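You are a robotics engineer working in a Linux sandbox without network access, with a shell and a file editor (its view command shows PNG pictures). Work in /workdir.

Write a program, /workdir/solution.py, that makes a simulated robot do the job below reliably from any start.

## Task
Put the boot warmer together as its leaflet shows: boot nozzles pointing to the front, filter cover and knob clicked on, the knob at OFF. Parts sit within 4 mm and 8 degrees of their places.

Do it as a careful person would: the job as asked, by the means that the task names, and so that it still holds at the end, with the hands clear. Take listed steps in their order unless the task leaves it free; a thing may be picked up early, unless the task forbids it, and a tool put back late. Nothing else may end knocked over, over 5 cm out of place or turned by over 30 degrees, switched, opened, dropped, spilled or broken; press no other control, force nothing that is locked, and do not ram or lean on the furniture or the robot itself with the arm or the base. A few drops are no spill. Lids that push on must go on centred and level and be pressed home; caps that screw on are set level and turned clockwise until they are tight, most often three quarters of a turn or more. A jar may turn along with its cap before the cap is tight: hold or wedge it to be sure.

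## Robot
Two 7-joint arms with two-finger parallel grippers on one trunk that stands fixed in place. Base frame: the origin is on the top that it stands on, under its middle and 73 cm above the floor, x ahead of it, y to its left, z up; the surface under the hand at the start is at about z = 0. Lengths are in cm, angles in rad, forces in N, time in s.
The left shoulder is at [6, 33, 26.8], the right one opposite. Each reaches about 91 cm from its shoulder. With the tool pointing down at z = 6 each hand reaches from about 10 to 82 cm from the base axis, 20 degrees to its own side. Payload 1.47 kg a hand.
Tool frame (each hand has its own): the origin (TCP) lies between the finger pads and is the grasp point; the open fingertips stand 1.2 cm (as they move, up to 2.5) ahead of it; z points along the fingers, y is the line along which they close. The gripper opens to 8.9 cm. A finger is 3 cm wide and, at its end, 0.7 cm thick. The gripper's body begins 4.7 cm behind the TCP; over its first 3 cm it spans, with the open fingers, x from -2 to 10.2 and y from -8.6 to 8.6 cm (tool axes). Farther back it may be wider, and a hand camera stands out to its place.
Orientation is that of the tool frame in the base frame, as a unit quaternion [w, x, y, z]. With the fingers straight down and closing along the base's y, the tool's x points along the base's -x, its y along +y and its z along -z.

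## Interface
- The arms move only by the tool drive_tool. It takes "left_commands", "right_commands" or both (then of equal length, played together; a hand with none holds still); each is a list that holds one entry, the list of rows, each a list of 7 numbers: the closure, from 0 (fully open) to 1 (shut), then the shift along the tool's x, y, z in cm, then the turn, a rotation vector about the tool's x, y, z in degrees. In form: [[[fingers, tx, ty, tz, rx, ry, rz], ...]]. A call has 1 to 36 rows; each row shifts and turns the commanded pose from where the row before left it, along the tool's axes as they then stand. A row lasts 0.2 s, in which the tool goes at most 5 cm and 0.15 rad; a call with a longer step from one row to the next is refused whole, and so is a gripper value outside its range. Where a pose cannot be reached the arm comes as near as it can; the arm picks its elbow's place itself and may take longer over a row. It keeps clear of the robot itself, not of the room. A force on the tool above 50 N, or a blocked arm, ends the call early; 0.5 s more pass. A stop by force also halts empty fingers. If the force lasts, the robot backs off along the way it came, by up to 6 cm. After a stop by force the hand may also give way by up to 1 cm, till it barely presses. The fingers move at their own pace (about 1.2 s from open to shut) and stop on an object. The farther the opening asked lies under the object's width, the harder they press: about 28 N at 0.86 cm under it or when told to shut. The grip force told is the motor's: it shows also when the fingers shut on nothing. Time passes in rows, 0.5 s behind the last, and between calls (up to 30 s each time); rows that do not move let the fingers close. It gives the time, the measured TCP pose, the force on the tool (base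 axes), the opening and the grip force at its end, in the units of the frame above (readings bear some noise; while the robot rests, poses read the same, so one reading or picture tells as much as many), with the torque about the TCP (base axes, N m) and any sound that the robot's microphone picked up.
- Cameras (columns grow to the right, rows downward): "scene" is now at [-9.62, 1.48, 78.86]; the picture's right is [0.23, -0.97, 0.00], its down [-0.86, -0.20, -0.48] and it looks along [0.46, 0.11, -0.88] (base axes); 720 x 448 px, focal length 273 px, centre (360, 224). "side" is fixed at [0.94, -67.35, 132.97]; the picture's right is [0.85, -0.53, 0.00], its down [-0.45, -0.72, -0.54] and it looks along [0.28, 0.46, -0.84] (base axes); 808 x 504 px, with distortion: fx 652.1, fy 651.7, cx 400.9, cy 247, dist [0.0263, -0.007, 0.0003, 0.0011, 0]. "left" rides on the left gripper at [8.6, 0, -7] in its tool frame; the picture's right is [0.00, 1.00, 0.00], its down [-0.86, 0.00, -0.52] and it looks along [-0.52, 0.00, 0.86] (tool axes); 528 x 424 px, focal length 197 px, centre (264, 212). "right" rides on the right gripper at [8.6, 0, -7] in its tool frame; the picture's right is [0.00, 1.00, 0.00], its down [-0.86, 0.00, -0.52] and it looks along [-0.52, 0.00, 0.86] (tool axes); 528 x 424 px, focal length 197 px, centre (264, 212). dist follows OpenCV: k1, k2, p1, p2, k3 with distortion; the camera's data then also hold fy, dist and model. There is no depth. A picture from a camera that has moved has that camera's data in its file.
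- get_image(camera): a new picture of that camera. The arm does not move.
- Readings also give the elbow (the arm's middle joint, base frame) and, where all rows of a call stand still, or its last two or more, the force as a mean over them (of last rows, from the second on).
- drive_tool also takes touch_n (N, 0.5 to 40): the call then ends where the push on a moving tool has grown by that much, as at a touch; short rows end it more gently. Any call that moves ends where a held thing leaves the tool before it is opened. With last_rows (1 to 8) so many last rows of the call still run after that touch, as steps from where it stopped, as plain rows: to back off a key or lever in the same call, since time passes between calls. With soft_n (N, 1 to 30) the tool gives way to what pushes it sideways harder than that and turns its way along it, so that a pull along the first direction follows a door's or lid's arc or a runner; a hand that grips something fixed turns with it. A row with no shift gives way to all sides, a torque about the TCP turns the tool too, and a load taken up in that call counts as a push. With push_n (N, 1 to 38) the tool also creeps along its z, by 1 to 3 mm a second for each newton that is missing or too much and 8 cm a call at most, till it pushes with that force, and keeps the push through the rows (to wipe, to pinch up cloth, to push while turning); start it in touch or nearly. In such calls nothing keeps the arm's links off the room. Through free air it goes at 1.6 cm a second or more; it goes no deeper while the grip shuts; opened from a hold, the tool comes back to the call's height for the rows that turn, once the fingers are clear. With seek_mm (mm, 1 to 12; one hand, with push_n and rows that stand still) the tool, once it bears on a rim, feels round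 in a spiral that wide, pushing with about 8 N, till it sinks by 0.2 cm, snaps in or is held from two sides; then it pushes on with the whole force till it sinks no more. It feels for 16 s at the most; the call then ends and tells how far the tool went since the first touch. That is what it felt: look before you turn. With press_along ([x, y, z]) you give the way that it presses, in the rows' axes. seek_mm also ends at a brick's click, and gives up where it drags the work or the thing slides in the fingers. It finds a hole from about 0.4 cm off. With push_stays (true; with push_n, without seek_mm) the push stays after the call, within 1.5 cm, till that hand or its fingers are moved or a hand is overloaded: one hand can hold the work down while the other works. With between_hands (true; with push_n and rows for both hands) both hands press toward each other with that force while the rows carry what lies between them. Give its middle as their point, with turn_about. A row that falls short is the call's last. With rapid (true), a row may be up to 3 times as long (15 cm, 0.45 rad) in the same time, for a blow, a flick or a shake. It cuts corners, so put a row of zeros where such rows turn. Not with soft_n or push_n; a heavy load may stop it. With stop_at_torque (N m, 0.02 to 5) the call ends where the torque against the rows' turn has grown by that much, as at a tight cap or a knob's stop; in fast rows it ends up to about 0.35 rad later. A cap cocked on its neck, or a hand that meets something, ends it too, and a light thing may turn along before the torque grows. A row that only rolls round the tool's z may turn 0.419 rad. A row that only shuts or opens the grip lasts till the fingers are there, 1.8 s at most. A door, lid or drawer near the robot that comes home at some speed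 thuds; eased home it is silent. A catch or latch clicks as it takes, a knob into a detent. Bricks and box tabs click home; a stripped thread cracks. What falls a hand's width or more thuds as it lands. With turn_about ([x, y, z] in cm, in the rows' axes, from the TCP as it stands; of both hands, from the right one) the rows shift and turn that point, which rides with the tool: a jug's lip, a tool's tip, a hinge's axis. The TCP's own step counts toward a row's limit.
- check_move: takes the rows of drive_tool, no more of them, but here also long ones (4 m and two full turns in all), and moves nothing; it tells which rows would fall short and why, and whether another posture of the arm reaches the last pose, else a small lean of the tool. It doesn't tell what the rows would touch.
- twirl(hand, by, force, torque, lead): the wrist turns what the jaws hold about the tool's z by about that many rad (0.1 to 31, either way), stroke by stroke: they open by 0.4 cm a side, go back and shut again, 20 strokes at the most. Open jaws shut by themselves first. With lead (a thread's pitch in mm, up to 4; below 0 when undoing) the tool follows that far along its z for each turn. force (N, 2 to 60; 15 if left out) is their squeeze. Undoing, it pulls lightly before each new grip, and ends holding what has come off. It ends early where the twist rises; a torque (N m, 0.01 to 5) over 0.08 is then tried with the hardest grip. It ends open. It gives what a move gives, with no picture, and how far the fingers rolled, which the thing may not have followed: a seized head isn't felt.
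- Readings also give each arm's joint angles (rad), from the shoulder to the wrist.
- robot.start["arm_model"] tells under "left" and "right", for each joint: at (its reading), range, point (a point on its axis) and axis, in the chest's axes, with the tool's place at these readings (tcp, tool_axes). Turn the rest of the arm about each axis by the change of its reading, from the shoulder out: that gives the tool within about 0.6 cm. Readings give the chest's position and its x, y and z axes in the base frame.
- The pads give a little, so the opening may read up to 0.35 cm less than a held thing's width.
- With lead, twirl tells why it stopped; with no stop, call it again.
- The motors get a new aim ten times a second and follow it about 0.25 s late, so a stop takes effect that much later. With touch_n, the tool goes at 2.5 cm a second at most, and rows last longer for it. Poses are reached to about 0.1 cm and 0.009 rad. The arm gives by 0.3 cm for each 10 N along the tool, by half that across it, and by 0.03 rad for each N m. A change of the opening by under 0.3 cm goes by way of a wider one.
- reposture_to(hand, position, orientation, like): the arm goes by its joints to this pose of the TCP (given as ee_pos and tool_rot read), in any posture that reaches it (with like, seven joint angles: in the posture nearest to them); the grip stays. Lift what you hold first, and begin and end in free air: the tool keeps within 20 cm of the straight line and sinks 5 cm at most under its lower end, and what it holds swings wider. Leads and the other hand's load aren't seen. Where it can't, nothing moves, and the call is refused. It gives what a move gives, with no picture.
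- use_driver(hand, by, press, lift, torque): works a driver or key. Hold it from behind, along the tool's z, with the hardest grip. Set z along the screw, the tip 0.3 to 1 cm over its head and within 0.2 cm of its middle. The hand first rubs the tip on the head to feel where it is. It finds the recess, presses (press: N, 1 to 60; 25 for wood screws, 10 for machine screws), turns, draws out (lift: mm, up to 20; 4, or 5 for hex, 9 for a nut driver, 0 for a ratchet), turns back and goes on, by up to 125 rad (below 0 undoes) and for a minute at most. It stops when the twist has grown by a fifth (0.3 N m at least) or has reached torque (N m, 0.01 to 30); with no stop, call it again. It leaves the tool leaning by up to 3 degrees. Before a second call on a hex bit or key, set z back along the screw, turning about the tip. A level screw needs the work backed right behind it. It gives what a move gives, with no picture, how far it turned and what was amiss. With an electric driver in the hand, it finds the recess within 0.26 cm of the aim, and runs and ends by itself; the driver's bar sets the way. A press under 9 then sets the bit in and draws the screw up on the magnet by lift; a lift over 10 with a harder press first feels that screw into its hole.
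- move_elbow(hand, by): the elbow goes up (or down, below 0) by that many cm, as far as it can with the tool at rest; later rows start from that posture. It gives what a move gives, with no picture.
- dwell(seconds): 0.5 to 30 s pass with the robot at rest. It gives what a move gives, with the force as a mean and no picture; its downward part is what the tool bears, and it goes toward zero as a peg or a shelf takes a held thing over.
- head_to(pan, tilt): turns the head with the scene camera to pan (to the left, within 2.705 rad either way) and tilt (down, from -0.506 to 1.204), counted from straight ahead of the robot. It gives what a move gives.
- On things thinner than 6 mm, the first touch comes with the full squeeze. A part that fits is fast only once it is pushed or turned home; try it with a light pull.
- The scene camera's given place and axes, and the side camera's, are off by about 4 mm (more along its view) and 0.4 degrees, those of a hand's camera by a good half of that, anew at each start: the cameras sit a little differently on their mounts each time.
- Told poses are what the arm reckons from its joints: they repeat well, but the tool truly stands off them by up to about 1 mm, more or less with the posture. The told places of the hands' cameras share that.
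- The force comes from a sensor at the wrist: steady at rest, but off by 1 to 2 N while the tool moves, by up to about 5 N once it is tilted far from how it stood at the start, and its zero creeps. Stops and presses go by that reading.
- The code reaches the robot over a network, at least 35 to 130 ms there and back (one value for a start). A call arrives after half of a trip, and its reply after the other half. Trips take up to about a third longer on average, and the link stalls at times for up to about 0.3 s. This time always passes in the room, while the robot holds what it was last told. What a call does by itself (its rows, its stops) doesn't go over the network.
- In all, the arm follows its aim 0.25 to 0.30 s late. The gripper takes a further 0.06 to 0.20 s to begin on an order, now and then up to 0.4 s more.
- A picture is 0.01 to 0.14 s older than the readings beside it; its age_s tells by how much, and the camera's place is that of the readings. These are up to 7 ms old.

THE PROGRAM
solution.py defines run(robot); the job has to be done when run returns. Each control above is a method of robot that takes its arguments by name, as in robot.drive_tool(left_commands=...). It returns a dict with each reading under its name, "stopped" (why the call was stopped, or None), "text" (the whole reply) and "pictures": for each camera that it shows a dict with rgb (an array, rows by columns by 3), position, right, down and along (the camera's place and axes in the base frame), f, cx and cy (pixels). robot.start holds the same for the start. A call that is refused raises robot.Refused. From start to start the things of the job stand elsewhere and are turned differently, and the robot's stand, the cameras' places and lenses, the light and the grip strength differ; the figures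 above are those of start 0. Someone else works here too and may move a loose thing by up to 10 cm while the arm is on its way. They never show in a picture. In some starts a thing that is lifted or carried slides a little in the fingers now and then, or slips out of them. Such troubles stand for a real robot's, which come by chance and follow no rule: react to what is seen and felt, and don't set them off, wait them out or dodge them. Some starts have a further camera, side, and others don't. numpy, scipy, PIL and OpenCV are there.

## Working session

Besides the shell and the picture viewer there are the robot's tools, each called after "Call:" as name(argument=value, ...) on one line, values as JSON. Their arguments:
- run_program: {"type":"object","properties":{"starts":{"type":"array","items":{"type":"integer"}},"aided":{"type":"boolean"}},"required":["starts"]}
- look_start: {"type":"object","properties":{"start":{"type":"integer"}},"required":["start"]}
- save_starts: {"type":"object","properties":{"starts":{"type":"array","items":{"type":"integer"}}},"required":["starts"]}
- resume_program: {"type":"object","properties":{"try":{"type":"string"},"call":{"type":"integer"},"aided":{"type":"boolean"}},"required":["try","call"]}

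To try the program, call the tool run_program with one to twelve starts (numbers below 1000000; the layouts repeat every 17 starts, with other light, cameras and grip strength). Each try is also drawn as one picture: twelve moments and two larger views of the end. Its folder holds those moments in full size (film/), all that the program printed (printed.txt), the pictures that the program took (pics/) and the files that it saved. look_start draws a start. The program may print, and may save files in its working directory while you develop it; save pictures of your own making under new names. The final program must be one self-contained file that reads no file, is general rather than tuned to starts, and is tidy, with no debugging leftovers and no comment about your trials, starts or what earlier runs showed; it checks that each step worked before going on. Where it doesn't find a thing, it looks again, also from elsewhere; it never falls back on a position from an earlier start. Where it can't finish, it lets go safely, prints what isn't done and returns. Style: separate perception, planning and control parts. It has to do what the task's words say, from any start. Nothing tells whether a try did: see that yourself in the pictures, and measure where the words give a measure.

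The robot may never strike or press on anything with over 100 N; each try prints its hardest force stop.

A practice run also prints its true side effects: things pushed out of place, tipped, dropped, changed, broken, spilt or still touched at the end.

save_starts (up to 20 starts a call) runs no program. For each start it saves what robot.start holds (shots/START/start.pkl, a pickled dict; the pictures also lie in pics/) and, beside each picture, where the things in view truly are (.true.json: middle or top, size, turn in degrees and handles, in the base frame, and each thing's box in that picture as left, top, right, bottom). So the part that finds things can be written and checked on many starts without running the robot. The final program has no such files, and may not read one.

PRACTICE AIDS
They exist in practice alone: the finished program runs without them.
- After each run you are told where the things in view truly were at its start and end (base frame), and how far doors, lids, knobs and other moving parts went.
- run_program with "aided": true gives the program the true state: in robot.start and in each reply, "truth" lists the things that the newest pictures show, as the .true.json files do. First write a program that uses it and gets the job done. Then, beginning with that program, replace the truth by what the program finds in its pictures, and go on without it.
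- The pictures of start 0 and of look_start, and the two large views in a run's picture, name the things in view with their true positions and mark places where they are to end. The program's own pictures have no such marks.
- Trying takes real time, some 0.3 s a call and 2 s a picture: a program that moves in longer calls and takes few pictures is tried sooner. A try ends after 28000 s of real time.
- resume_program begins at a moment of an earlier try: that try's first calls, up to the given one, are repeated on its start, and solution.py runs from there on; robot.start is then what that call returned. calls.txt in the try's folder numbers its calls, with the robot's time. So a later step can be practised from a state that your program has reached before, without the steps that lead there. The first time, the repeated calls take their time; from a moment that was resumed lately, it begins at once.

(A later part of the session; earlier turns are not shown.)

```bash
cd /workdir && cat src/s50_task.py
```

```text
# ======================================================================================
# The job
# ======================================================================================

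# Until the room has been seen, the hands keep above this.
UNSEEN = COLUMNS + MAST + Boxes.spanning((5, 100, -120, 120, -5, 13), (58, 100, -120, 120, 0, 28))
TRIES = 20  # looks, transfers and setbacks allowed for one place


class Job:
    """Looks, plans and acts, one part after the other. One hand is busy at a time while the other is parked."""

    def __init__(self, robot):
        self.hands = {side: Hand(robot, side) for side in HANDS}
        self.cameras = {side: Camera() for side in HANDS}
        self.planner = Planner({side: hand.arm for side, hand in self.hands.items()})
        self.busy, self.scene = "right", None
        self.held = None  # the transfer whose part is in the hand
        self.way_back = None  # where the hand came from, while its fingers are at a part

    @property
    def hand(self):
        return self.hands[self.busy]

    @property
    def idle(self):
        return other_side(self.busy)

    @property
    def open_places(self):
        return [place for place in PLACES if not self.scene or place not in self.scene.fitted]

    # ---- Moving ----

    def arm_boxes(self, side):
        hand = self.hands[side]
        return hand.arm.boxes(hand.joints) + hand_boxes(hand.gap).at(hand.pose)

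    def load(self, side):
        """What a hand holds, in its own frame."""
        return self.held.load if self.held and self.held.side == side else Boxes()

    def go(self, target, near=None):
        """Takes the busy hand to a pose, in a posture near the given one or else in the easiest."""
        hand, scene = self.hand, self.scene
        q, reached = hand.arm.solve(target[None]) if near is None else hand.arm.follow(target[None], near)
        usable = np.isfinite(reached[0]) if near is None else reached[0]
        obstacles = scene.ground + scene.wall + scene.solids() if scene else UNSEEN
        other_arm = self.arm_boxes(self.idle) + self.load(self.idle).at(self.hands[self.idle].pose)
        mover = Mover(hand.arm, obstacles, other_arm, hand.gap, self.load(self.busy))
        legs = mover.any_route(hand.joints, self.planner.parked[self.busy], q[0]) if usable else None
        if legs is None:
            raise NoWay(f"the {self.busy} hand finds no way")
        hand.travel(legs, target)

    def park(self):
        if separation(self.hand.pose, PARKING[self.busy])[0] > 2:
            self.go(PARKING[self.busy])

    def switch_to(self, side):
        if side != self.busy:
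            self.park()
            self.busy = side

    @contextlib.contextmanager
    def other_hand(self):
        """Lets the idle hand act while the busy one stays where it is."""
        self.busy = self.idle
        try:
            yield
        finally:
            self.busy = self.idle

    # ---- Looking ----

    def view(self):
        hand = self.hand
        own = hand.arm.boxes(hand.joints)[5:] + hand_boxes(hand.gap)[:12].grown(0.1).at(hand.pose)
        return View(hand.picture(), self.cameras[self.busy], hand.pose, own + self.arm_boxes(self.idle))

    def side_views(self, transfer):
        """A picture of the hovering part by the other hand, if that can get there."""
        poses, views = self.planner.side_viewpoints(self.scene, transfer, self.arm_boxes(self.busy)), []
        with self.other_hand():
            for T in poses:
                with contextlib.suppress(NoWay):
                    self.go(T)
                    views.append(self.view())
                    break
            self.park()
        return views

    def views_from(self, side, poses):
        """Pictures from those of the poses that the hand gets to."""
        self.switch_to(side)
        views = []
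        for T in poses:
            with contextlib.suppress(NoWay):
                self.go(T)
                views.append(self.view())
        return views

    def views_around(self, point, count=3):
        sides = [self.busy] if self.held else [self.busy, self.idle]
        tour = self.planner.viewpoints(self.scene, point, sides, self.load(self.busy), count)
        return self.views_from(*tour) or [self.view()]

    def near_views(self, side, offset=0.0):
        sign = 1 if side == "left" else -1
        targets = [np.array([25, sign * (y + offset), 0]) for y in (54, 32, 10)]
        return self.views_from(side, [viewpoint(target, 44, 0, 76, 18) for target in targets])

    def far_views(self, side, base, offset=0.0):
        sign = 1 if side == "left" else -1
        targets = [np.array([52, base[1, 3] + sign * (y + offset), 0]) for y in (10, 30, 50)]
        return self.views_from(side, [viewpoint(target, 43, 0, 77, 19) for target in targets])

    def base_views(self, side, base):
        sign = 1 if side == "left" else -1
        top = apply(base, BASE_TOP * Z)
        return self.views_from(side, [viewpoint(top, 27, sign * azimuth, 70) for azimuth in (-130, -50, 20, 90)])

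    def survey(self):
        """Finds the base, sets the cameras by it, and maps the table."""
        for offset in (0, 8, -8):
            views = []
            for side in HANDS:
                views += self.near_views(side, offset)
                learn_table_colour(self.cameras[side], views)
            base = find_base(views)
            if base.quality > SURE:
                break
        else:
            raise Stuck("the base isn't found")
        far, bases = [], []
        for side in HANDS[::-1]:
            close = self.base_views(side, base.pose)
            bases.append(calibrate(self.cameras[side], close, base.pose))
            if bases[-1].quality < 1.4 * SURE:
                raise Setback(f"the {side} camera's views don't agree on the base")
            far += self.far_views(side, base.pose)
            views += close
        views += far
        if separation(bases[0].pose, bases[1].pose)[0] > 0.6:
            raise Setback("the cameras don't agree on the base")
        base = between(bases[0].pose, bases[1].pose, 0.5)
        board = find_board(views, base).pose
        self.scene = Scene(base, board, find_leaflet(far, board), find_table(views, board))
        self.scene.clutter = find_clutter(views, self.scene)
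        self.search(views, *self.whole_table())
        self.scene.clutter = Boxes()
        self.scene.clutter = find_clutter(views, self.scene)
        if self.scene.unaccounted():
            self.search_table(6)

    def whole_table(self):
        x, y, _ = self.scene.base[:3, 3]
        return (x - 32, y - 70, 0.3), (x + 40, y + 66, 13)

    def search(self, views, low, high):
        for thorough in (False, False, True):
            wanted = self.scene.unaccounted()
            if wanted and views:
                find_parts(views, self.scene, wanted, low, (*high[:2], high[2] + 7 * thorough), thorough)

    def search_table(self, offset):
        views = [view for side in (self.busy, self.idle)
                 for view in self.near_views(side, offset) + self.far_views(side, self.scene.base, offset)]
        self.recheck(views, missing_from(views, self.scene, self.scene.loose))
        self.search(views, *self.whole_table())

    def recheck(self, views, things):
        """Measures loose things anew, and forgets those that are gone."""
        for thing in things:
            found = polish(thing.kind, thing.pose, views, self.scene, thing)
            thing.pose, thing.inspected = found.pose, True
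            if found.quality < SURE or colour_vote(thing, views, self.scene) < -0.35:
                self.scene.loose.remove(thing)

    def inspect(self, point):
        """Looks at a spot from several sides and brings the scene up to date there."""
        views = self.views_around(point)
        self.track_base(views)
        near = [thing for thing in self.scene.loose if np.linalg.norm((thing.middle - point)[:2]) < 16]
        self.recheck(views, [thing for thing in near if in_sight(thing, views, self.scene.solids(thing))])
        self.search(views, (*point[:2] - 22, 0.3), (*point[:2] + 22, 13))

    def track_base(self, views, load=Boxes()):
        """Follows the base if the views show enough of it, and looks for it anew if it isn't where it was."""
        found = follow_base(views, self.scene, load)
        if found.points < 150:
            return
        if found.quality < SURE:
            views = self.views_around(apply(self.scene.base, (BASE_TOP + 4) * Z))
            found = follow_base(views, self.scene)
        if found.quality < SURE:
            found = follow_base(views, replace(self.scene, base=find_base(views).pose))
        if found.quality < SURE:
            raise Setback("the base isn't where it was", self.scene.base[:3, 3])
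        self.scene.base = found.pose

    def confirm(self, thing, views):
        """Brings a thing's pose up to date, unless it has been moved."""
        T = confirmed(thing, views, self.scene)
        if T is None:
            raise Setback(f"the {thing.kind.name} isn't as it was", thing.middle)
        thing.pose = T

    def misfit(self, place, views):
        """How far a fitted part is from its place, as a share of what is allowed, or None if it is hidden."""
        scene, blockers = self.scene, self.scene.assembly(place).grown(-0.05)
        found = fit_standing(place.kind, scene.base @ scene.fitted[place], views, blockers)
        if found.points < 25:
            return None
        if found.quality < FAIR or other_way_round(place.kind, found.pose, views, blockers) is not None:
            return np.inf
        seen, shape = inverse(scene.base) @ found.pose, place.kind.shape
        target = place.nearest_turn(place.pose, seen)
        distance, angle = separation(target, seen, shape.middle)
        at_corners = np.linalg.norm(apply(seen, shape.vertices) - apply(target, shape.vertices), axis=1).max()
        return max(distance / 0.4, angle / 8, at_corners / 0.7)

    def verify(self, place, misfit):
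        """Takes a closer look at a part that may not be in its place."""
        if misfit is None or misfit > 0.55:
            middle = apply(self.scene.base @ place.pose, place.kind.shape.middle)
            views = self.views_around(middle)
            self.track_base(views)
            if (self.misfit(place, views) or 0) > (0.65 if place.kind is KNOB else 0.9):
                self.scene.unfit(place)
                raise Setback(f"the {place.name} isn't in its place", middle)

    def look_over(self):
        """Checks the finished warmer. A tube is right if what it carries is."""
        views = self.views_around(apply(self.scene.base, 14 * Z), 4)
        self.track_base(views)
        for place in PLACES:
            if not any(other.below is place for other in PLACES):
                self.verify(place, self.misfit(place, views) or 0)

    # ---- Handling ----

    def reach_for(self, transfer):
        """Brings the fingertips just short of a part, checking on the way that things lie as they did."""
        self.switch_to(transfer.side)
        hand, thing, scene = self.hand, transfer.thing, self.scene
        hand.open_to(0 if transfer.drags else opening_for(transfer.width))
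        self.go(transfer.pick @ shift(z=-STAND_OFF), transfer.at_pick)
        first = self.view()
        self.confirm(thing, [first])
        neighbours = [t for t in scene.loose if t is not thing and np.linalg.norm(t.middle - thing.middle) < 20]
        moved = missing_from([first], scene, neighbours)
        if moved:
            raise Setback(f"the {moved[0].kind.name} isn't as it was", moved[0].middle)
        self.way_back = hand.pose
        if hand.slide(transfer.pick @ shift(z=-transfer.clear_of_part)):
            raise Setback(f"something is in the way of the {thing.kind.name}", thing.middle)
        last = self.view()
        found = fit_loose(thing.kind, thing.pose, [last], scene, thing)
        if found.points > 20 and found.quality < LIKELY:
            raise Setback(f"the {thing.kind.name} isn't as it was", thing.middle)
        self.confirm(thing, [first, last])

    def pick(self, transfer):
        self.reach_for(transfer)
        hand, thing = self.hand, transfer.thing
        hand.slide(transfer.pick @ shift(z=-transfer.clear_of_part), transfer.pick, stride=0.4, touch_n=6)
        if separation(hand.pose, transfer.pick)[0] > 0.4:
            raise Setback(f"the fingers met something by the {thing.kind.name}", thing.middle)
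        hand.grip()
        if not hand.holds(transfer.width):
            raise Setback(f"the grip on the {thing.kind.name} failed", thing.middle)
        self.scene.loose.remove(thing)
        self.held, self.way_back = transfer, None
        if hand.slide(shift(z=LIFT) @ transfer.pick, stride=1.5) or transfer.backs_out and hand.slide(transfer.lifted):
            raise Setback(f"the {thing.kind.name} didn't come up", thing.middle)

    def drag(self, transfer):
        self.reach_for(transfer)
        hand, thing = self.hand, transfer.thing
        offset = transfer.goal[:3, 3] - thing.pose[:3, 3]
        hand.slide(shift(z=1.0) @ transfer.pick, stride=1.0)
        if not hand.lower(shift(z=-1.2) @ transfer.pick, 2):
            raise Setback(f"the fingers missed the {thing.kind.name}", thing.middle)
        hand.drag(shift(*offset[:2]) @ hand.pose)
        hand.slide(hand.pose @ shift(z=-STAND_OFF), stride=2.0)
        thing.pose, self.way_back = transfer.goal, None
        self.inspect(thing.middle)

    def goal_seen(self, transfer, views, load):
        """Where the part has to go, by what the views show of the base or the tube that takes it."""
        scene, place = self.scene, transfer.place
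        self.track_base(views, load)
        goal = scene.base @ place.pose
        if place.below:
            tube = place.below.kind
            blockers = scene.assembly(place.below) + load
            found = fit_standing(tube, scene.base @ scene.fitted[place.below], views, blockers)
            if found.quality > FAIR:
                mouth = apply(found.pose, tube.shape.vertices[:, 2].max() * Z)
                goal = shift(*mouth[:2], goal[2, 3]) @ turn(Z, heading(tube.nearest_twin(found.pose, goal)[:3, 0]))
        return place.nearest_turn(goal, transfer.goal)

    def check_hold(self):
        if not self.hand.holds(self.held.width):
            raise Setback(f"the {self.held.thing.kind.name} slipped out")

    def measure(self, transfer, views):
        """Brings a transfer up to date: how the part lies in the fingers, and where it has to go.

        Gives whether the part may be the wrong way round.
        """
        self.check_hold()
        kind, tool, blockers = transfer.thing.kind, views[0].tool, self.scene.solids()
        found = fit_held(kind, tool @ inverse(transfer.grasp), views, blockers)
        other = other_way_round(kind, found.pose, views, blockers)
        if other is not None and len(views) > 1:
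            transfer.thing.pose, transfer.grasp = transfer.pick @ inverse(tool) @ other, inverse(other) @ tool
            raise Setback(f"the {kind.name} is the wrong way round in the fingers")
        if found.quality > FAIR:
            transfer.grasp = inverse(found.pose) @ tool
        if transfer.place:
            transfer.goal = self.goal_seen(transfer, views, transfer.load.at(tool))
        return other is not None

    def aim(self, transfer, in_doubt=False):
        """Brings the part over its goal. The other hand looks too if the hand's own camera may be misled."""
        planned = transfer.grasp
        for _ in range(4):
            self.go(transfer.hover, transfer.at_goal)
            in_doubt |= self.measure(transfer, [self.view()])
            distance, angle = separation(self.hand.pose, transfer.hover)
            if distance < 0.4 and angle < 3:
                break
        slanted = transfer.release[2, 2] > -0.8
        if in_doubt or slanted or separation(planned, transfer.grasp)[1] > 4:
            self.go(transfer.hover, transfer.at_goal)
            self.measure(transfer, [self.view(), *self.side_views(transfer)])
        if self.hand.is_off(transfer.hover, 0.6):
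            self.go(transfer.hover, transfer.at_goal)

    def insert(self, transfer):
        """Lowers the part into its place and pushes it home.

        Gives the height by which it seems to fall short, or None if it didn't go in and has been lifted again.
        """
        hand, place, home = self.hand, transfer.place, transfer.release
        catches = hand.catches

        def height():
            self.check_hold()
            return 0 if hand.catches > catches else hand.pose[2, 3] - home[2, 3]

        hand.slide(shift(z=place.slide + 0.7) @ home, stride=0.5, touch_n=5)
        hand.lower(shift(z=-0.6) @ home, 5)
        self.check_hold()
        hand.lower(shift(z=-0.9) @ home, 10)
        if height() > place.rim:
            hand.seek()
            if height() < place.slide - 0.5:
                hand.lower(shift(z=-0.9) @ home, 10)
        unclicked = place.clicks and hand.catches == catches
        if (unclicked or height() > 0.2) and height() < max(place.rim, 0.6):
            hand.lower(shift(z=-1.2) @ home, 18)
            if place.clicks and hand.catches == catches and hand.resists_pull():
                hand.catches += 1
                hand.lower(shift(z=-0.9) @ home, 10)
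        if hand.catches > catches if place.clicks else height() < min(place.rim, 0.9):
            return height()
        hand.slide(shift(z=HOVER + place.slide - height()) @ hand.pose, stride=1.5)
        return None

    def release(self):
        """Opens the fingers and draws them back."""
        hand = self.hand
        hand.open_to(opening_for(self.held.width))
        self.held = None
        hand.slide(hand.pose @ shift(z=-STAND_OFF), stride=2.0)

    def set_down(self, transfer):
        self.aim(transfer)
        self.hand.slide(shift(z=0.8) @ transfer.release, stride=0.5, touch_n=4)
        self.hand.lower(shift(z=-0.8) @ transfer.release, 3)
        self.release()
        thing = Thing(transfer.thing.kind, transfer.goal)
        self.scene.loose.append(thing)
        self.confirm(thing, [self.view()])

    def fit(self, transfer):
        place, scene = transfer.place, self.scene
        for attempt in range(3):
            self.aim(transfer, in_doubt=attempt > 0)
            shortfall = self.insert(transfer)
            if shortfall is not None:
                break
        else:
            raise Setback(f"the {place.name} doesn't go in", transfer.goal[:3, 3])
        self.release()
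        scene.fitted[place] = inverse(scene.base) @ transfer.goal
        views = [self.view()]
        self.track_base(views)
        felt_home = shortfall < 0.3 and place.kind is not TROUGH  # one end of the trough may still be on the rim
        self.verify(place, self.misfit(place, views) if felt_home else None)
        self.planner.mishaps.clear()

    def carry_out(self, transfer):
        """Does a transfer. If that fails other than by a slip, the planner is told where."""
        try:
            if transfer.drags:
                self.drag(transfer)
            elif transfer.place:
                self.pick(transfer)
                self.fit(transfer)
            else:
                self.pick(transfer)
                self.set_down(transfer)
        except Setback:
            if transfer.thing in self.scene.loose:
                self.planner.mishaps.append((transfer.side, transfer.pick))
            elif not self.held or self.hand.holds(transfer.width):
                self.planner.mishaps.append((transfer.side, transfer.release))
            raise

    def check_catches(self):
        """A catch that has been heard to pop has to be clicked in again."""
        clicked = [place for place in self.scene.fitted if place.clicks]
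        if sum(hand.catches for hand in self.hands.values()) < len(clicked):
            for place in clicked:
                self.scene.unfit(place)
            raise Setback("a catch has come undone", apply(self.scene.base, BASE_TOP * Z))

    def empty_hand(self):
        """Sets down what the hand holds, and gets the fingers clear."""
        hand, held = self.hand, self.held
        if held and hand.holds(held.width):
            self.held = self.planner.put_aside(self.scene, held, hand.joints) or held
            if self.held is held:
                raise Stuck(f"there is no room to set the {held.thing.kind.name} down")
            self.set_down(self.held)
        elif held or self.way_back is not None:
            if hand.closure == 1.0:
                hand.open_to(opening_for(hand.gap))
            clear = shift(z=LIFT) @ hand.pose if held else self.way_back
            self.held = self.way_back = None
            hand.slide(clear, stride=2.0)

    # ---- The steps ----

    def recover(self, setback):
        """Empties the hand, and looks at where the trouble was and at the tube that is to take the next part."""
        where = self.hand.pose[:3, 3] * [1, 1, 0] if setback.where is None else setback.where
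        if self.scene:
            with self.other_hand(), contextlib.suppress(NoWay):
                self.park()
            self.empty_hand()
            self.inspect(where)
            if self.scene.unaccounted():
                self.search_table(0)
            if self.open_places and self.open_places[0].below:
                self.verify(self.open_places[0].below, None)

    def advance(self, place, attempt):
        """Does the next thing toward filling a place."""
        things = [thing for thing in self.scene.loose if thing.kind is place.kind]
        if not things:
            self.search_table(6 * (attempt % 3 - 1))
            return
        transfer = self.planner.next_transfer(self.scene, place, self.busy)
        if transfer:
            things = [transfer.thing] if transfer.thing.pose[2, 2] < 0.998 else []
        doubtful = next((thing for thing in things if not thing.inspected), None)
        if doubtful:
            doubtful.inspected = True
            self.inspect(doubtful.middle)
        elif not transfer:
            raise Stuck(f"there is no way to take the {place.kind.name}")
        else:
            self.carry_out(transfer)
        self.check_catches()

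    def assemble(self):
        tries, setback = Counter(), None
        while True:
            due = self.open_places[0].name if self.open_places else "last look"
            tries[due] += 1
            if tries[due] > TRIES:
                raise Stuck(f"the {due} fails again and again")
            try:
                if setback:
                    print(f"Setback: {setback}.")
                    self.recover(setback)
                    setback = None
                if not self.scene:
                    self.survey()
                if not self.open_places:
                    return self.look_over()
                self.advance(self.open_places[0], tries[due])
            except Setback as trouble:
                setback = trouble
            except (ValueError, IndexError) as error:
                setback = Setback(f"the pictures gave nothing to work with ({error})")

    def withdraw(self):
        """Lets go of anything that is still held, on whatever lies under it at worst, and parks the hand."""
        for _ in range(2):
                self.empty_hand()
        with contextlib.suppress(Setback):
            if self.held:
                self.hand.slide(shift(z=-self.hand.pose[2, 3]) @ self.hand.pose, stride=0.5, touch_n=4)
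                self.release()
            self.park()
        with self.other_hand(), contextlib.suppress(Setback):
            self.park()


def run(robot):
    job = Job(robot)
    try:
        job.assemble()
        print("The boot warmer is put together.")
    except Exception as trouble:  # whatever stops the job, the hands still let go and withdraw
        undone = ", ".join(place.name for place in job.open_places) or "the last look"
        print(f"Stopped because {trouble}. Not done: {undone}.")
    job.withdraw()
```

```bash
cd /workdir && cat runs/025_start344/printed.txt | cut -c1-200; sed -n 280,345p runs/025_start344/calls.txt | cut -c1-110
```

```text
Setback: the drip trough isn't as it was.
Setback: the boot nozzle didn't come up.
Stopped because the right boot nozzle fails again and again. Not done: right boot nozzle, left glove tube, right glove tube, left glove paddle, right glove paddle.
280 566.0 s reposture_to
281 568.0 s reposture_to
282 569.0 s drive_tool
283 571.1 s reposture_to
284 571.2 s get_image
285 573.4 s drive_tool
286 573.5 s get_image
287 578.4 s drive_tool
288 580.4 s drive_tool
289 581.2 s drive_tool
290 583.4 s drive_tool
291 584.6 s drive_tool
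292 586.1 s drive_tool
293 587.2 s drive_tool
294 589.3 s reposture_to
295 589.3 s get_image
296 591.5 s reposture_to
297 591.6 s get_image
298 593.7 s reposture_to
299 593.7 s get_image
300 626.6 s reposture_to
301 626.7 s get_image
302 628.5 s reposture_to
303 628.5 s get_image
304 630.5 s reposture_to
305 630.6 s get_image
306 633.1 s reposture_to
307 633.2 s get_image
308 635.3 s reposture_to
309 635.4 s get_image
310 636.8 s reposture_to
311 636.8 s get_image
312 638.4 s reposture_to
313 640.6 s reposture_to
314 642.4 s reposture_to
315 642.4 s get_image
316 644.2 s reposture_to
317 644.3 s get_image
318 646.3 s reposture_to
319 646.4 s get_image
320 648.0 s reposture_to
321 648.0 s get_image
322 650.2 s reposture_to
323 650.3 s get_image
324 651.6 s reposture_to
325 651.7 s get_image
326 670.8 s reposture_to
327 670.9 s get_image
328 673.8 s reposture_to
329 673.9 s get_image
330 676.9 s reposture_to
331 676.9 s get_image
332 699.2 s reposture_to
333 701.1 s reposture_to
334 702.9 s reposture_to
335 704.6 s reposture_to
336 704.6 s get_image
337 706.8 s reposture_to
338 706.9 s get_image
339 709.0 s reposture_to
340 709.0 s get_image
341 741.7 s reposture_to
342 741.8 s get_image
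343 743.8 s reposture_to
344 743.8 s get_image
345 745.6 s reposture_to
```

```bash
cd /workdir && sed -n 1,430p src/s20_perception.py
```

```text
# ======================================================================================
# Perception: colours, outlines, and the search for things in the hand cameras' pictures
# ======================================================================================

# Colours against the table's: the ranges of tint, warmth and brightness (all logarithms), and how they fade out.
PALETTE = {
    "table": ((-0.03, 0.005, 0.012), (-0.025, 0.015, 0.02), (-1.5, 0.3, 0.2)),
    "wood": ((0.085, 0.17, 0.03), (0.22, 0.46, 0.045), (-1.6, 0.3, 0.2)),
    "dark": ((0.045, 0.07, 0.016), (-0.07, 0.06, 0.04), (-4.0, -0.65, 0.1)),
    "grey": ((0.045, 0.08, 0.016), (-0.07, 0.08, 0.04), (-4.0, 0.12, 0.12)),
    "white": ((0.04, 0.1, 0.025), (0.0, 0.1, 0.04), (0.1, 0.9, 0.1)),
    "teal": ((-1.6, -0.35, 0.09), (0.0, 0.25, 0.08), (-3.5, -0.3, 0.2)),
    "orange": ((0.38, 0.7, 0.06), (0.35, 1.1, 0.12), (-2.5, 0.1, 0.2)),
}
PART_COLOURS = ("grey", "white", "teal", "orange")


def shades(rgb):
    """Tint, warmth and brightness."""
    red, green, blue = np.moveaxis(np.log(rgb + 4.0), -1, 0)
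    return np.stack([red - green + 0.4 * (blue - green), green - blue, (red + green + blue) / 3], -1)


@dataclass(eq=False)
class Camera:
    """What has been learnt about a hand's camera: how it sits on its mount, and how the table looks to it."""
    correction: np.ndarray = field(default_factory=pose)
    table: np.ndarray = None


class View:
    """A picture from a hand's camera. The robot's boxes say what of the robot was in the way."""

    def __init__(self, picture, camera, tool, robot):
        axes = np.array([picture["right"], picture["down"], picture["along"]]).T
        self.told = pose(Rotation.from_matrix(axes).as_matrix(), picture["position"])
        self.camera, self.tool, self.robot = camera, tool, robot
        self.rgb, self.focal = picture["rgb"], picture["f"]
        self.centre = np.array([picture["cx"], picture["cy"]]) - 0.5
        self.size = np.array(self.rgb.shape[1::-1])

    @property
    def pose(self):
        return self.told @ self.camera.correction

    @property
    def eye(self):
        return self.pose[:3, 3]

    def project(self, points):
        """Pixels and depths."""
        local = apply(inverse(self.pose), points)
        return local[..., :2] / np.maximum(local[..., 2:], 0.1) * self.focal + self.centre, local[..., 2]

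    def frames(self, pixels, depth):
        return (depth > 1) & ((pixels > 3) & (pixels < self.size - 4)).all(-1)

    def sees(self, points, blockers=Boxes()):
        seen = self.frames(*self.project(points))
        seen[seen] = ~(self.robot + blockers).hide(self.eye, points[seen])
        return seen

    def read(self, image, points):
        """An image's values where the points show."""
        column, row = np.moveaxis(np.clip(self.project(points)[0].round(), 0, self.size - 1).astype(int), -1, 0)
        return image[row, column]

    def smooth(self, sigma):
        return cv2.GaussianBlur(self.rgb.astype(np.float32), (0, 0), sigma)

    @cached_property
    def sharp(self):
        return self.smooth(0.6)

    @cached_property
    def likenesses(self):
        """How well each pixel matches each colour, from 0 to 255."""
        image = self.smooth(0.9)
        channels = cv2.split(shades(image) - self.camera.table.astype(np.float32))
        grain, images = (1.0 / (image[..., 1] + 4)) ** 2, {}
        overexposed = (image.max(2) > 250) & (image.min(2) > 225)
        for name, ranges in PALETTE.items():
            off = sum((values - np.clip(values, low, high)) ** 2 / (fade ** 2 + grain)
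                      for values, (low, high, fade) in zip(channels, ranges))
            images[name] = (255 * np.where(overexposed, name == "white", np.exp(-off / 2))).astype(np.uint8)
        return images

    @cached_property
    def shares(self):
        """How likely each pixel is to show each colour rather than another, from 0 to 255."""
        names = ("table", "wood", *PART_COLOURS)
        total = sum(self.likeness(name) for name in names) + 0.02
        return {name: (self.likenesses[name] / total).astype(np.uint8) for name in names}

    def likeness(self, colour):
        return self.likenesses[colour] * np.float32(1 / 255)

    def share(self, *colours):
        return sum(self.shares[name] * np.float32(1 / 255) for name in colours)


def ground_grid(x_range, y_range, step, z=0.0):
    x, y = np.meshgrid(np.arange(*x_range, step), np.arange(*y_range, step), indexing="ij")
    return np.stack([x, y, np.full(x.shape, float(z))], -1)


def learn_table_colour(camera, views):
    """Takes the table's colour from the ground right before the robot."""
    points = ground_grid((9, 21), (-40, 40), 0.7).reshape(-1, 3)
    samples = np.concatenate([shades(view.read(view.smooth(1.5), points[view.sees(points, COLUMNS + MAST)]))
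                              for view in views if view.camera is camera])
    middle = np.median(samples, 0)
    for width in (0.06, 0.03, 0.02):
        plain = samples[np.linalg.norm(samples[:, :2] - middle[:2], axis=1) < width]
        middle = np.median(plain, 0)
    camera.table = np.r_[middle[:2], np.percentile(plain[:, 2], 60)]


def mosaic(views, points, image_of, blockers=Boxes()):
    """The mean of some image over the views that see each point, and how many do."""
    flat = points.reshape(-1, 3)
    total, count = np.zeros(len(flat)), np.zeros(len(flat))
    for view in views:
        seen = view.sees(flat, blockers)
        total[seen] += view.read(image_of(view), flat[seen])
        count += seen
    return (total / np.maximum(count, 1)).reshape(points.shape[:-1]), count.reshape(points.shape[:-1])


# ---- Outlines ----------------------------------------------------------------------

RIM, CREASE, MARK = range(3)
SURE = 0.33  # a fit of this quality is taken for the thing itself
FAIR = 0.26  # this will do for a thing that is expected there
LIKELY = 0.2  # and this for one that has just been seen there


def outline(shape, T, view, blockers):
    """The visible points on a shape's lines, with their pixels, outward normals and type of line."""
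    eye = apply(inverse(T), view.eye)
    facing = np.einsum("ekj,ej->ek", shape.edge_normals, eye - shape.edges[:, 0]) > 0
    rim = facing[:, 0] != facing[:, 1]
    drawn = rim | (shape.is_crease & facing[:, 0])
    marked = np.einsum("ij,ij->i", shape.mark_normals, unit(eye - shape.marks[:, 0])) > 0.25
    lines = np.concatenate([np.where(facing[:, 0, None, None], shape.edges, shape.edges[:, ::-1])[drawn],
                            shape.marks[marked]])
    types = np.r_[np.where(rim[drawn], RIM, CREASE), np.full(marked.sum(), MARK)]
    ends, depth = view.project(apply(T, lines))
    run = ends[:, 1] - ends[:, 0]
    length = np.linalg.norm(run, axis=1)
    counts = np.where((length > 1.5) & (depth.max(1) > 1), np.clip(length / 3, 1, 80), 0).astype(int)
    line = np.repeat(np.arange(len(lines)), counts)
    along = (np.arange(len(line)) - np.repeat(np.cumsum(counts) - counts, counts) + 0.5) / counts[line]
    points = lines[line, 0] + along[:, None] * (lines[line, 1] - lines[line, 0])
    keep = view.sees(apply(T, points), blockers) & ~shape.hides(eye, points)
    line, points = line[keep], apply(T, points[keep])
    pixels = view.project(points)[0]
    tangents = unit(view.project(points + 0.1 * unit(lines[line, 1] - lines[line, 0]) @ T[:3, :3].T)[0] - pixels)
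    return points, pixels, tangents @ np.array([[0, 1], [-1, 0]]), types[line]


def sample(image, pixels):
    return cv2.remap(image, pixels.astype(np.float32), None, cv2.INTER_LINEAR, borderMode=cv2.BORDER_REPLICATE)


class Tracer:
    """Looks for a shape's lines in one view."""

    def __init__(self, shape, view, blockers, colour=None):
        self.shape, self.view, self.blockers, self.colour = shape, view, blockers, colour

    def measure(self, T, reach):
        """For each point on the lines: the pixels to the nearest edge, its trust, and how a twist changes that."""
        points, pixels, normals, types = outline(self.shape, T, self.view, self.blockers)
        if not len(points):
            return np.zeros(0), np.zeros(0), np.zeros((0, 6))
        steps = np.arange(-reach - 1, reach + 1.01, 0.5)
        across = pixels[:, None] + steps[:, None] * normals[:, None]
        tangents = normals[:, None, ::-1] * [1, -1]
        before, on, after = (sample(self.view.sharp, across + k * tangents) for k in (-1.2, 0, 1.2))
        profile = (before + on + after) / 3
        slope = profile[:, 2:] - profile[:, :-2]
        strength = np.where((types == MARK)[:, None], np.maximum(slope.sum(2), 0) / 1.7, np.linalg.norm(slope, axis=2))
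        skew = np.linalg.norm(after - before, axis=2)[:, 1:-1] / 2.4
        trust = strength ** 2 / (strength ** 2 + 4 * skew ** 2 + (2 + 0.03 * profile[:, 1:-1].mean(2)) ** 2)
        appeal = np.sqrt(strength) * trust * np.exp(-0.5 * (steps[1:-1] / reach) ** 2)
        if self.colour:
            mask = self.view.shares[self.colour]
            inside, outside = (sample(mask, across[:, 1:-1] + k * normals[:, None]) / 255 for k in (-1.5, 1.5))
            appeal *= np.where((types == RIM)[:, None], 0.35 + np.maximum(inside - outside, -0.25), 1)
        peak = (strength[:, 1:-1] >= strength[:, :-2]) & (strength[:, 1:-1] > strength[:, 2:])
        row, best = np.arange(len(points)), np.where(peak, appeal[:, 1:-1], -1).argmax(1) + 1
        low, top, high = (strength[row, best + k] for k in (-1, 0, 1))
        offsets = steps[best + 1] + np.clip(0.25 * (low - high) / np.minimum(low - 2 * top + high, -1e-6), -0.5, 0.5)
        depth = self.view.project(points)[1]
        lean = -((pixels - self.view.centre) * normals).sum(1)
        pull = np.c_[normals * self.view.focal, lean] / depth[:, None] @ self.view.pose[:3, :3].T
        levers = points - apply(T, self.shape.middle)
        return offsets, trust[row, best] * peak.any(1), np.c_[pull, np.cross(levers, pull)]

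    def _zoom(self, T):
        """Near the camera, the same error of the model spans more pixels."""
        return np.clip(24 / np.linalg.norm(apply(T, self.shape.middle) - self.view.eye), 1, 2)

    def equations(self, T, reach):
        reach *= self._zoom(T)
        offsets, trust, J = self.measure(T, reach)
        weights = trust / (1 + (offsets / (0.35 * reach)) ** 2) ** 2
        return (J.T * weights) @ J, J.T @ (weights * offsets)

    def support(self, T):
        """How many of the line's points lie on an edge, and how many there are."""
        zoom = self._zoom(T)
        offsets, trust, _ = self.measure(T, 1.5 * zoom)
        return (trust * np.exp(-0.5 * (offsets / (0.6 * zoom)) ** 2)).sum(), len(offsets)

    def strays(self, T):
        """How many points of the outline have something else than the shape's colour just inside."""
        _, pixels, normals, types = outline(self.shape, T, self.view, self.blockers)
        inside = (pixels - 2.5 * normals)[types == RIM]
        colours = ("grey", "white") if self.colour in ("grey", "white") else (self.colour,)
        return (1 - sample(self.view.share(*colours), inside[:, None])).sum() if len(inside) else 0


def stiffness(shifts, degrees, axes=np.eye(3)):
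    """How firmly a pose is believed, given its spreads along and about three axes."""
    frame = np.kron(np.eye(2), axes)
    return frame @ np.diag(np.r_[np.broadcast_to(shifts, 3), np.radians(np.broadcast_to(degrees, 3))] ** -2.0) @ frame.T


@dataclass(eq=False)
class Fit:
    pose: np.ndarray
    hits: float
    points: int
    doubt: float = 0.0

    @property
    def quality(self):
        return self.hits / (self.points + 10)

    @property
    def merit(self):
        return self.hits - 0.3 * self.points - self.doubt


def fit(tracers, guess, belief, reaches=(5, 4, 3, 2, 1.5, 1.5), believed=None):
    """The pose near a guess at which a shape's lines lie on the pictures' edges."""
    T, middle = guess, tracers[0].shape.middle
    believed = guess if believed is None else believed
    for reach in reaches:
        A, b = (sum(terms) for terms in zip(*(tracer.equations(T, reach) for tracer in tracers)))
        twist = np.linalg.solve(A + belief, b + belief @ twist_between(T, believed, middle))
        T = nudge(T, twist, apply(T, middle))
    return Fit(T, *np.sum([tracer.support(T) for tracer in tracers], 0))


def calibrate(camera, views, base):
    """Sets how a camera sits on its mount so that its views agree on the base. Gives the base's fit."""
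    camera.correction = pose()
    tracers = [Tracer(BASE, view, Boxes(), "grey") for view in views]
    sightings = {}
    for tracer in tracers:
        found = max((fit([tracer], base @ shift(x, y), stiffness((1, 1, 0.3), (0.3, 0.3, 2)))
                     for x, y in itertools.product((-0.7, 0, 0.7), repeat=2)), key=lambda found: found.merit)
        if found.quality > 1.5 * SURE:
            sightings[tracer] = inverse(tracer.view.pose) @ found.pose
    if len(sightings) < 3:
        return Fit(base, 0, 0)
    for _ in range(4):
        base = adjust(camera, sightings, base)
    return Fit(base, *np.sum([tracer.support(base) for tracer in sightings], 0))


def adjust(camera, sightings, base):
    """Moves the base and the camera together, so that the base comes to lie where each view by itself has it."""
    pivot, level = apply(base, BASE.middle), shift(*base[:2, 3], BOARD_TOP) @ turn(Z, heading(base[:3, 0]))
    A = block_diag(stiffness((5, 5, 0.03), (0.05, 0.05, 10)), stiffness(0.1, 0.12))
    b = A @ np.r_[twist_between(base, level, BASE.middle), twist_between(camera.correction, pose())]
    for tracer, sighting in sightings.items():
        R, seen = tracer.view.pose[:3, :3], tracer.view.pose @ sighting
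        M = np.c_[np.eye(6), -np.kron(np.eye(2), R)]
        M[:3, 9:] = -np.cross(R.T, pivot - tracer.view.eye).T
        A_view, b_view = tracer.equations(seen, 1.5)
        A, b = A + M.T @ A_view @ M, b + M.T @ (b_view + A_view @ twist_between(base, seen, BASE.middle))
    of_base, of_camera = np.linalg.solve(A, b).reshape(2, 6)
    camera.correction = camera.correction @ nudge(pose(), of_camera, np.zeros(3))
    return nudge(base, of_base, pivot)


# ---- The base, the board and the room ------------------------------------------------

def match_rectangle(evidence, grid, half_x, half_y):
    """Where an upright rectangle is best filled by the evidence, with little of it around."""
    step = grid[1, 0, 0] - grid[0, 0, 0]
    reach = np.hypot(half_x, half_y) + 4
    around = ground_grid((-reach // step * step, reach + step), (-reach // step * step, reach + step), step)
    best = (-np.inf, None)
    for yaw in range(-90, 90, 3):
        beyond = (np.abs(apply(turn(Z, -yaw), around)[..., :2]) - (half_x, half_y)).max(2)
        kernel = np.where(beyond < 0, 1.0, np.where(beyond < 3, -1.0, 0.0))
        anchor = np.unravel_index(np.linalg.norm(around, axis=2).argmin(), beyond.shape)[::-1]
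        score = cv2.filter2D(evidence, -1, kernel, anchor=tuple(map(int, anchor)), borderType=cv2.BORDER_CONSTANT)
        if score.max() > best[0]:
            best = score.max(), shift(*grid.reshape(-1, 3)[score.argmax(), :2]) @ turn(Z, yaw)
    return best[1]


def find_base(views, blockers=COLUMNS + MAST):
    grid = ground_grid((8, 75), (-65, 65), 0.8, BOARD_TOP + BASE_TOP)
    dark, count = mosaic(views, grid, lambda view: view.share("grey"), blockers)
    spot = shift(z=BOARD_TOP) @ match_rectangle((2 * dark - 1) * (count > 0), grid, 10, 15)
    return fit_base(views, [spot @ S for S in spins(2)], blockers)


def fit_base(views, guesses, blockers):
    """The base's best fit from starting points in and around the guesses."""
    corners = apply(guesses[0], BASE.vertices)
    tracers = [Tracer(BASE, view, blockers, "grey") for view in views if view.sees(corners).any()]
    belief = stiffness((3, 3, 0.1), (0.2, 0.2, 10))
    return max((fit(tracers, guess @ shift(x, y), belief) for guess in guesses
                for x, y in itertools.product((-0.8, 0, 0.8), repeat=2)), key=lambda found: found.merit)


def find_board(views, base):
    blockers = COLUMNS + MAST + BASE_BOXES.at(base)
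    grid = ground_grid((8, 75), (-85, 85), 0.8, BOARD_TOP)
    wood, _ = mosaic(views, grid, lambda view: view.share("wood") - view.share("table"), blockers)
    spot = match_rectangle(wood, grid, 16.5, 44)
    spot = max((spot @ S for S in spins(2)), key=lambda T: T[:3, 0] @ base[:3, 0])
    tracers = [Tracer(BOARD, view, blockers, "wood") for view in views]
    return fit(tracers, spot, stiffness((3, 3, 0.02), (0.02, 0.02, 5)), (8, 6, 4, 3, 2, 1.5))


def find_leaflet(views, board):
    """The leaflet's stand, somewhere behind the board. Colours tell how far to the side, outlines how far back."""
    panel = apply(LEAFLET_PANEL, ground_grid((-21, 21.1), (1, 30), 1.5)[..., [2, 0, 1]].reshape(-1, 3))
    papers = [view.share("white") - 3 * view.share("table", "wood") for view in views]
    tracers = [Tracer(LEAFLET, view, BOARD_BOXES.at(board), "white") for view in views]

    def filled(spot):
        points = apply(spot, panel)
        return sum(view.read(paper, points) @ view.frames(*view.project(points)) for view, paper in zip(views, papers))

    spots = [max((board @ shift(x, y) for y in np.arange(-24, 24.1, 0.8)), key=filled) for x in np.arange(14, 30, 1.2)]
    belief = stiffness((2, 2, 0.05), (0.1, 0.1, 8))
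    fits = [fit(tracers, spot @ shift(y=y) @ LEAFLET_PANEL, belief, (8, 6, 4, 3, 2, 1.5))
            for spot in spots for y in (-1.5, 0, 1.5)]
    return max(fits, key=lambda found: found.merit).pose @ inverse(LEAFLET_PANEL)


def find_table(views, board):
    """The table top as far as it is seen, as a box."""
    grid = ground_grid((-50, 60), (-100, 100), 1.0)
    share, _ = mosaic(views, apply(board, grid), lambda view: view.share("table"), COLUMNS + MAST)
    x, y, _ = grid[ndimage.binary_opening(share > 0.6, np.ones((3, 3)))].T
    return Boxes.spanning((x.min() - 0.5, x.max() + 0.5, y.min() - 0.5, y.max() + 0.5, -5, 0)).at(board)


@dataclass(eq=False)
class Thing:
    kind: Kind
    pose: np.ndarray
    inspected: bool = False

    @property
    def boxes(self):
        return self.kind.boxes.at(self.pose)

    @property
    def middle(self):
        return apply(self.pose, self.kind.shape.middle)


def boxes_of(things):
    return sum((thing.boxes for thing in things), Boxes())


@dataclass
class Scene:
    """Where things are. The poses of fitted parts are kept in the base's frame, under their places."""
    base: np.ndarray
    board: np.ndarray
    leaflet: np.ndarray
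    table: Boxes
    clutter: Boxes = field(default_factory=Boxes)
    loose: list = field(default_factory=list)
    fitted: dict = field(default_factory=dict)

    @property
    def ground(self):
        return self.table + BOARD_BOXES.at(self.board)

    @property
    def wall(self):
        """The wall is taken to stand where the table ends."""
        return Boxes([self.table.poses[0] @ shift(self.table.halves[0, 0] + 10, 0, 50)], [(10, 200, 60)])

    def assembled(self, but=None):
        return [Thing(place.kind, self.base @ T) for place, T in self.fitted.items() if place is not but]

    def assembly(self, but):
        """The base and what is on it, leaving out one place."""
        return BASE_BOXES.at(self.base) + boxes_of(self.assembled(but))

    def unfit(self, place):
        """Takes the part in a place, and those on top of it, for loose ones again."""
        if place in self.fitted:
            self.loose.append(Thing(place.kind, self.base @ self.fitted.pop(place)))
        for other in PLACES:
            if other.below is place:
                self.unfit(other)

    def unaccounted(self):
        """The kinds of the parts whose whereabouts aren't known."""
        known = [thing.kind for thing in self.loose + self.assembled()]
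        return [kind for kind, count in STOCK for _ in range(count - known.count(kind))]

    def fixtures(self):
        return COLUMNS + MAST + CRADLES.at(self.board) + LEAFLET_BOXES.at(self.leaflet) + self.clutter

    def solids(self, without=None):
        """Everything that stands on the ground."""
        parts = boxes_of(thing for thing in self.loose + self.assembled() if thing is not without)
        return self.fixtures() + (BASE_BOXES + BASE_FITTINGS).at(self.base) + parts

    def height(self, points):
        """The height of the table, the board or the base under some points."""
```

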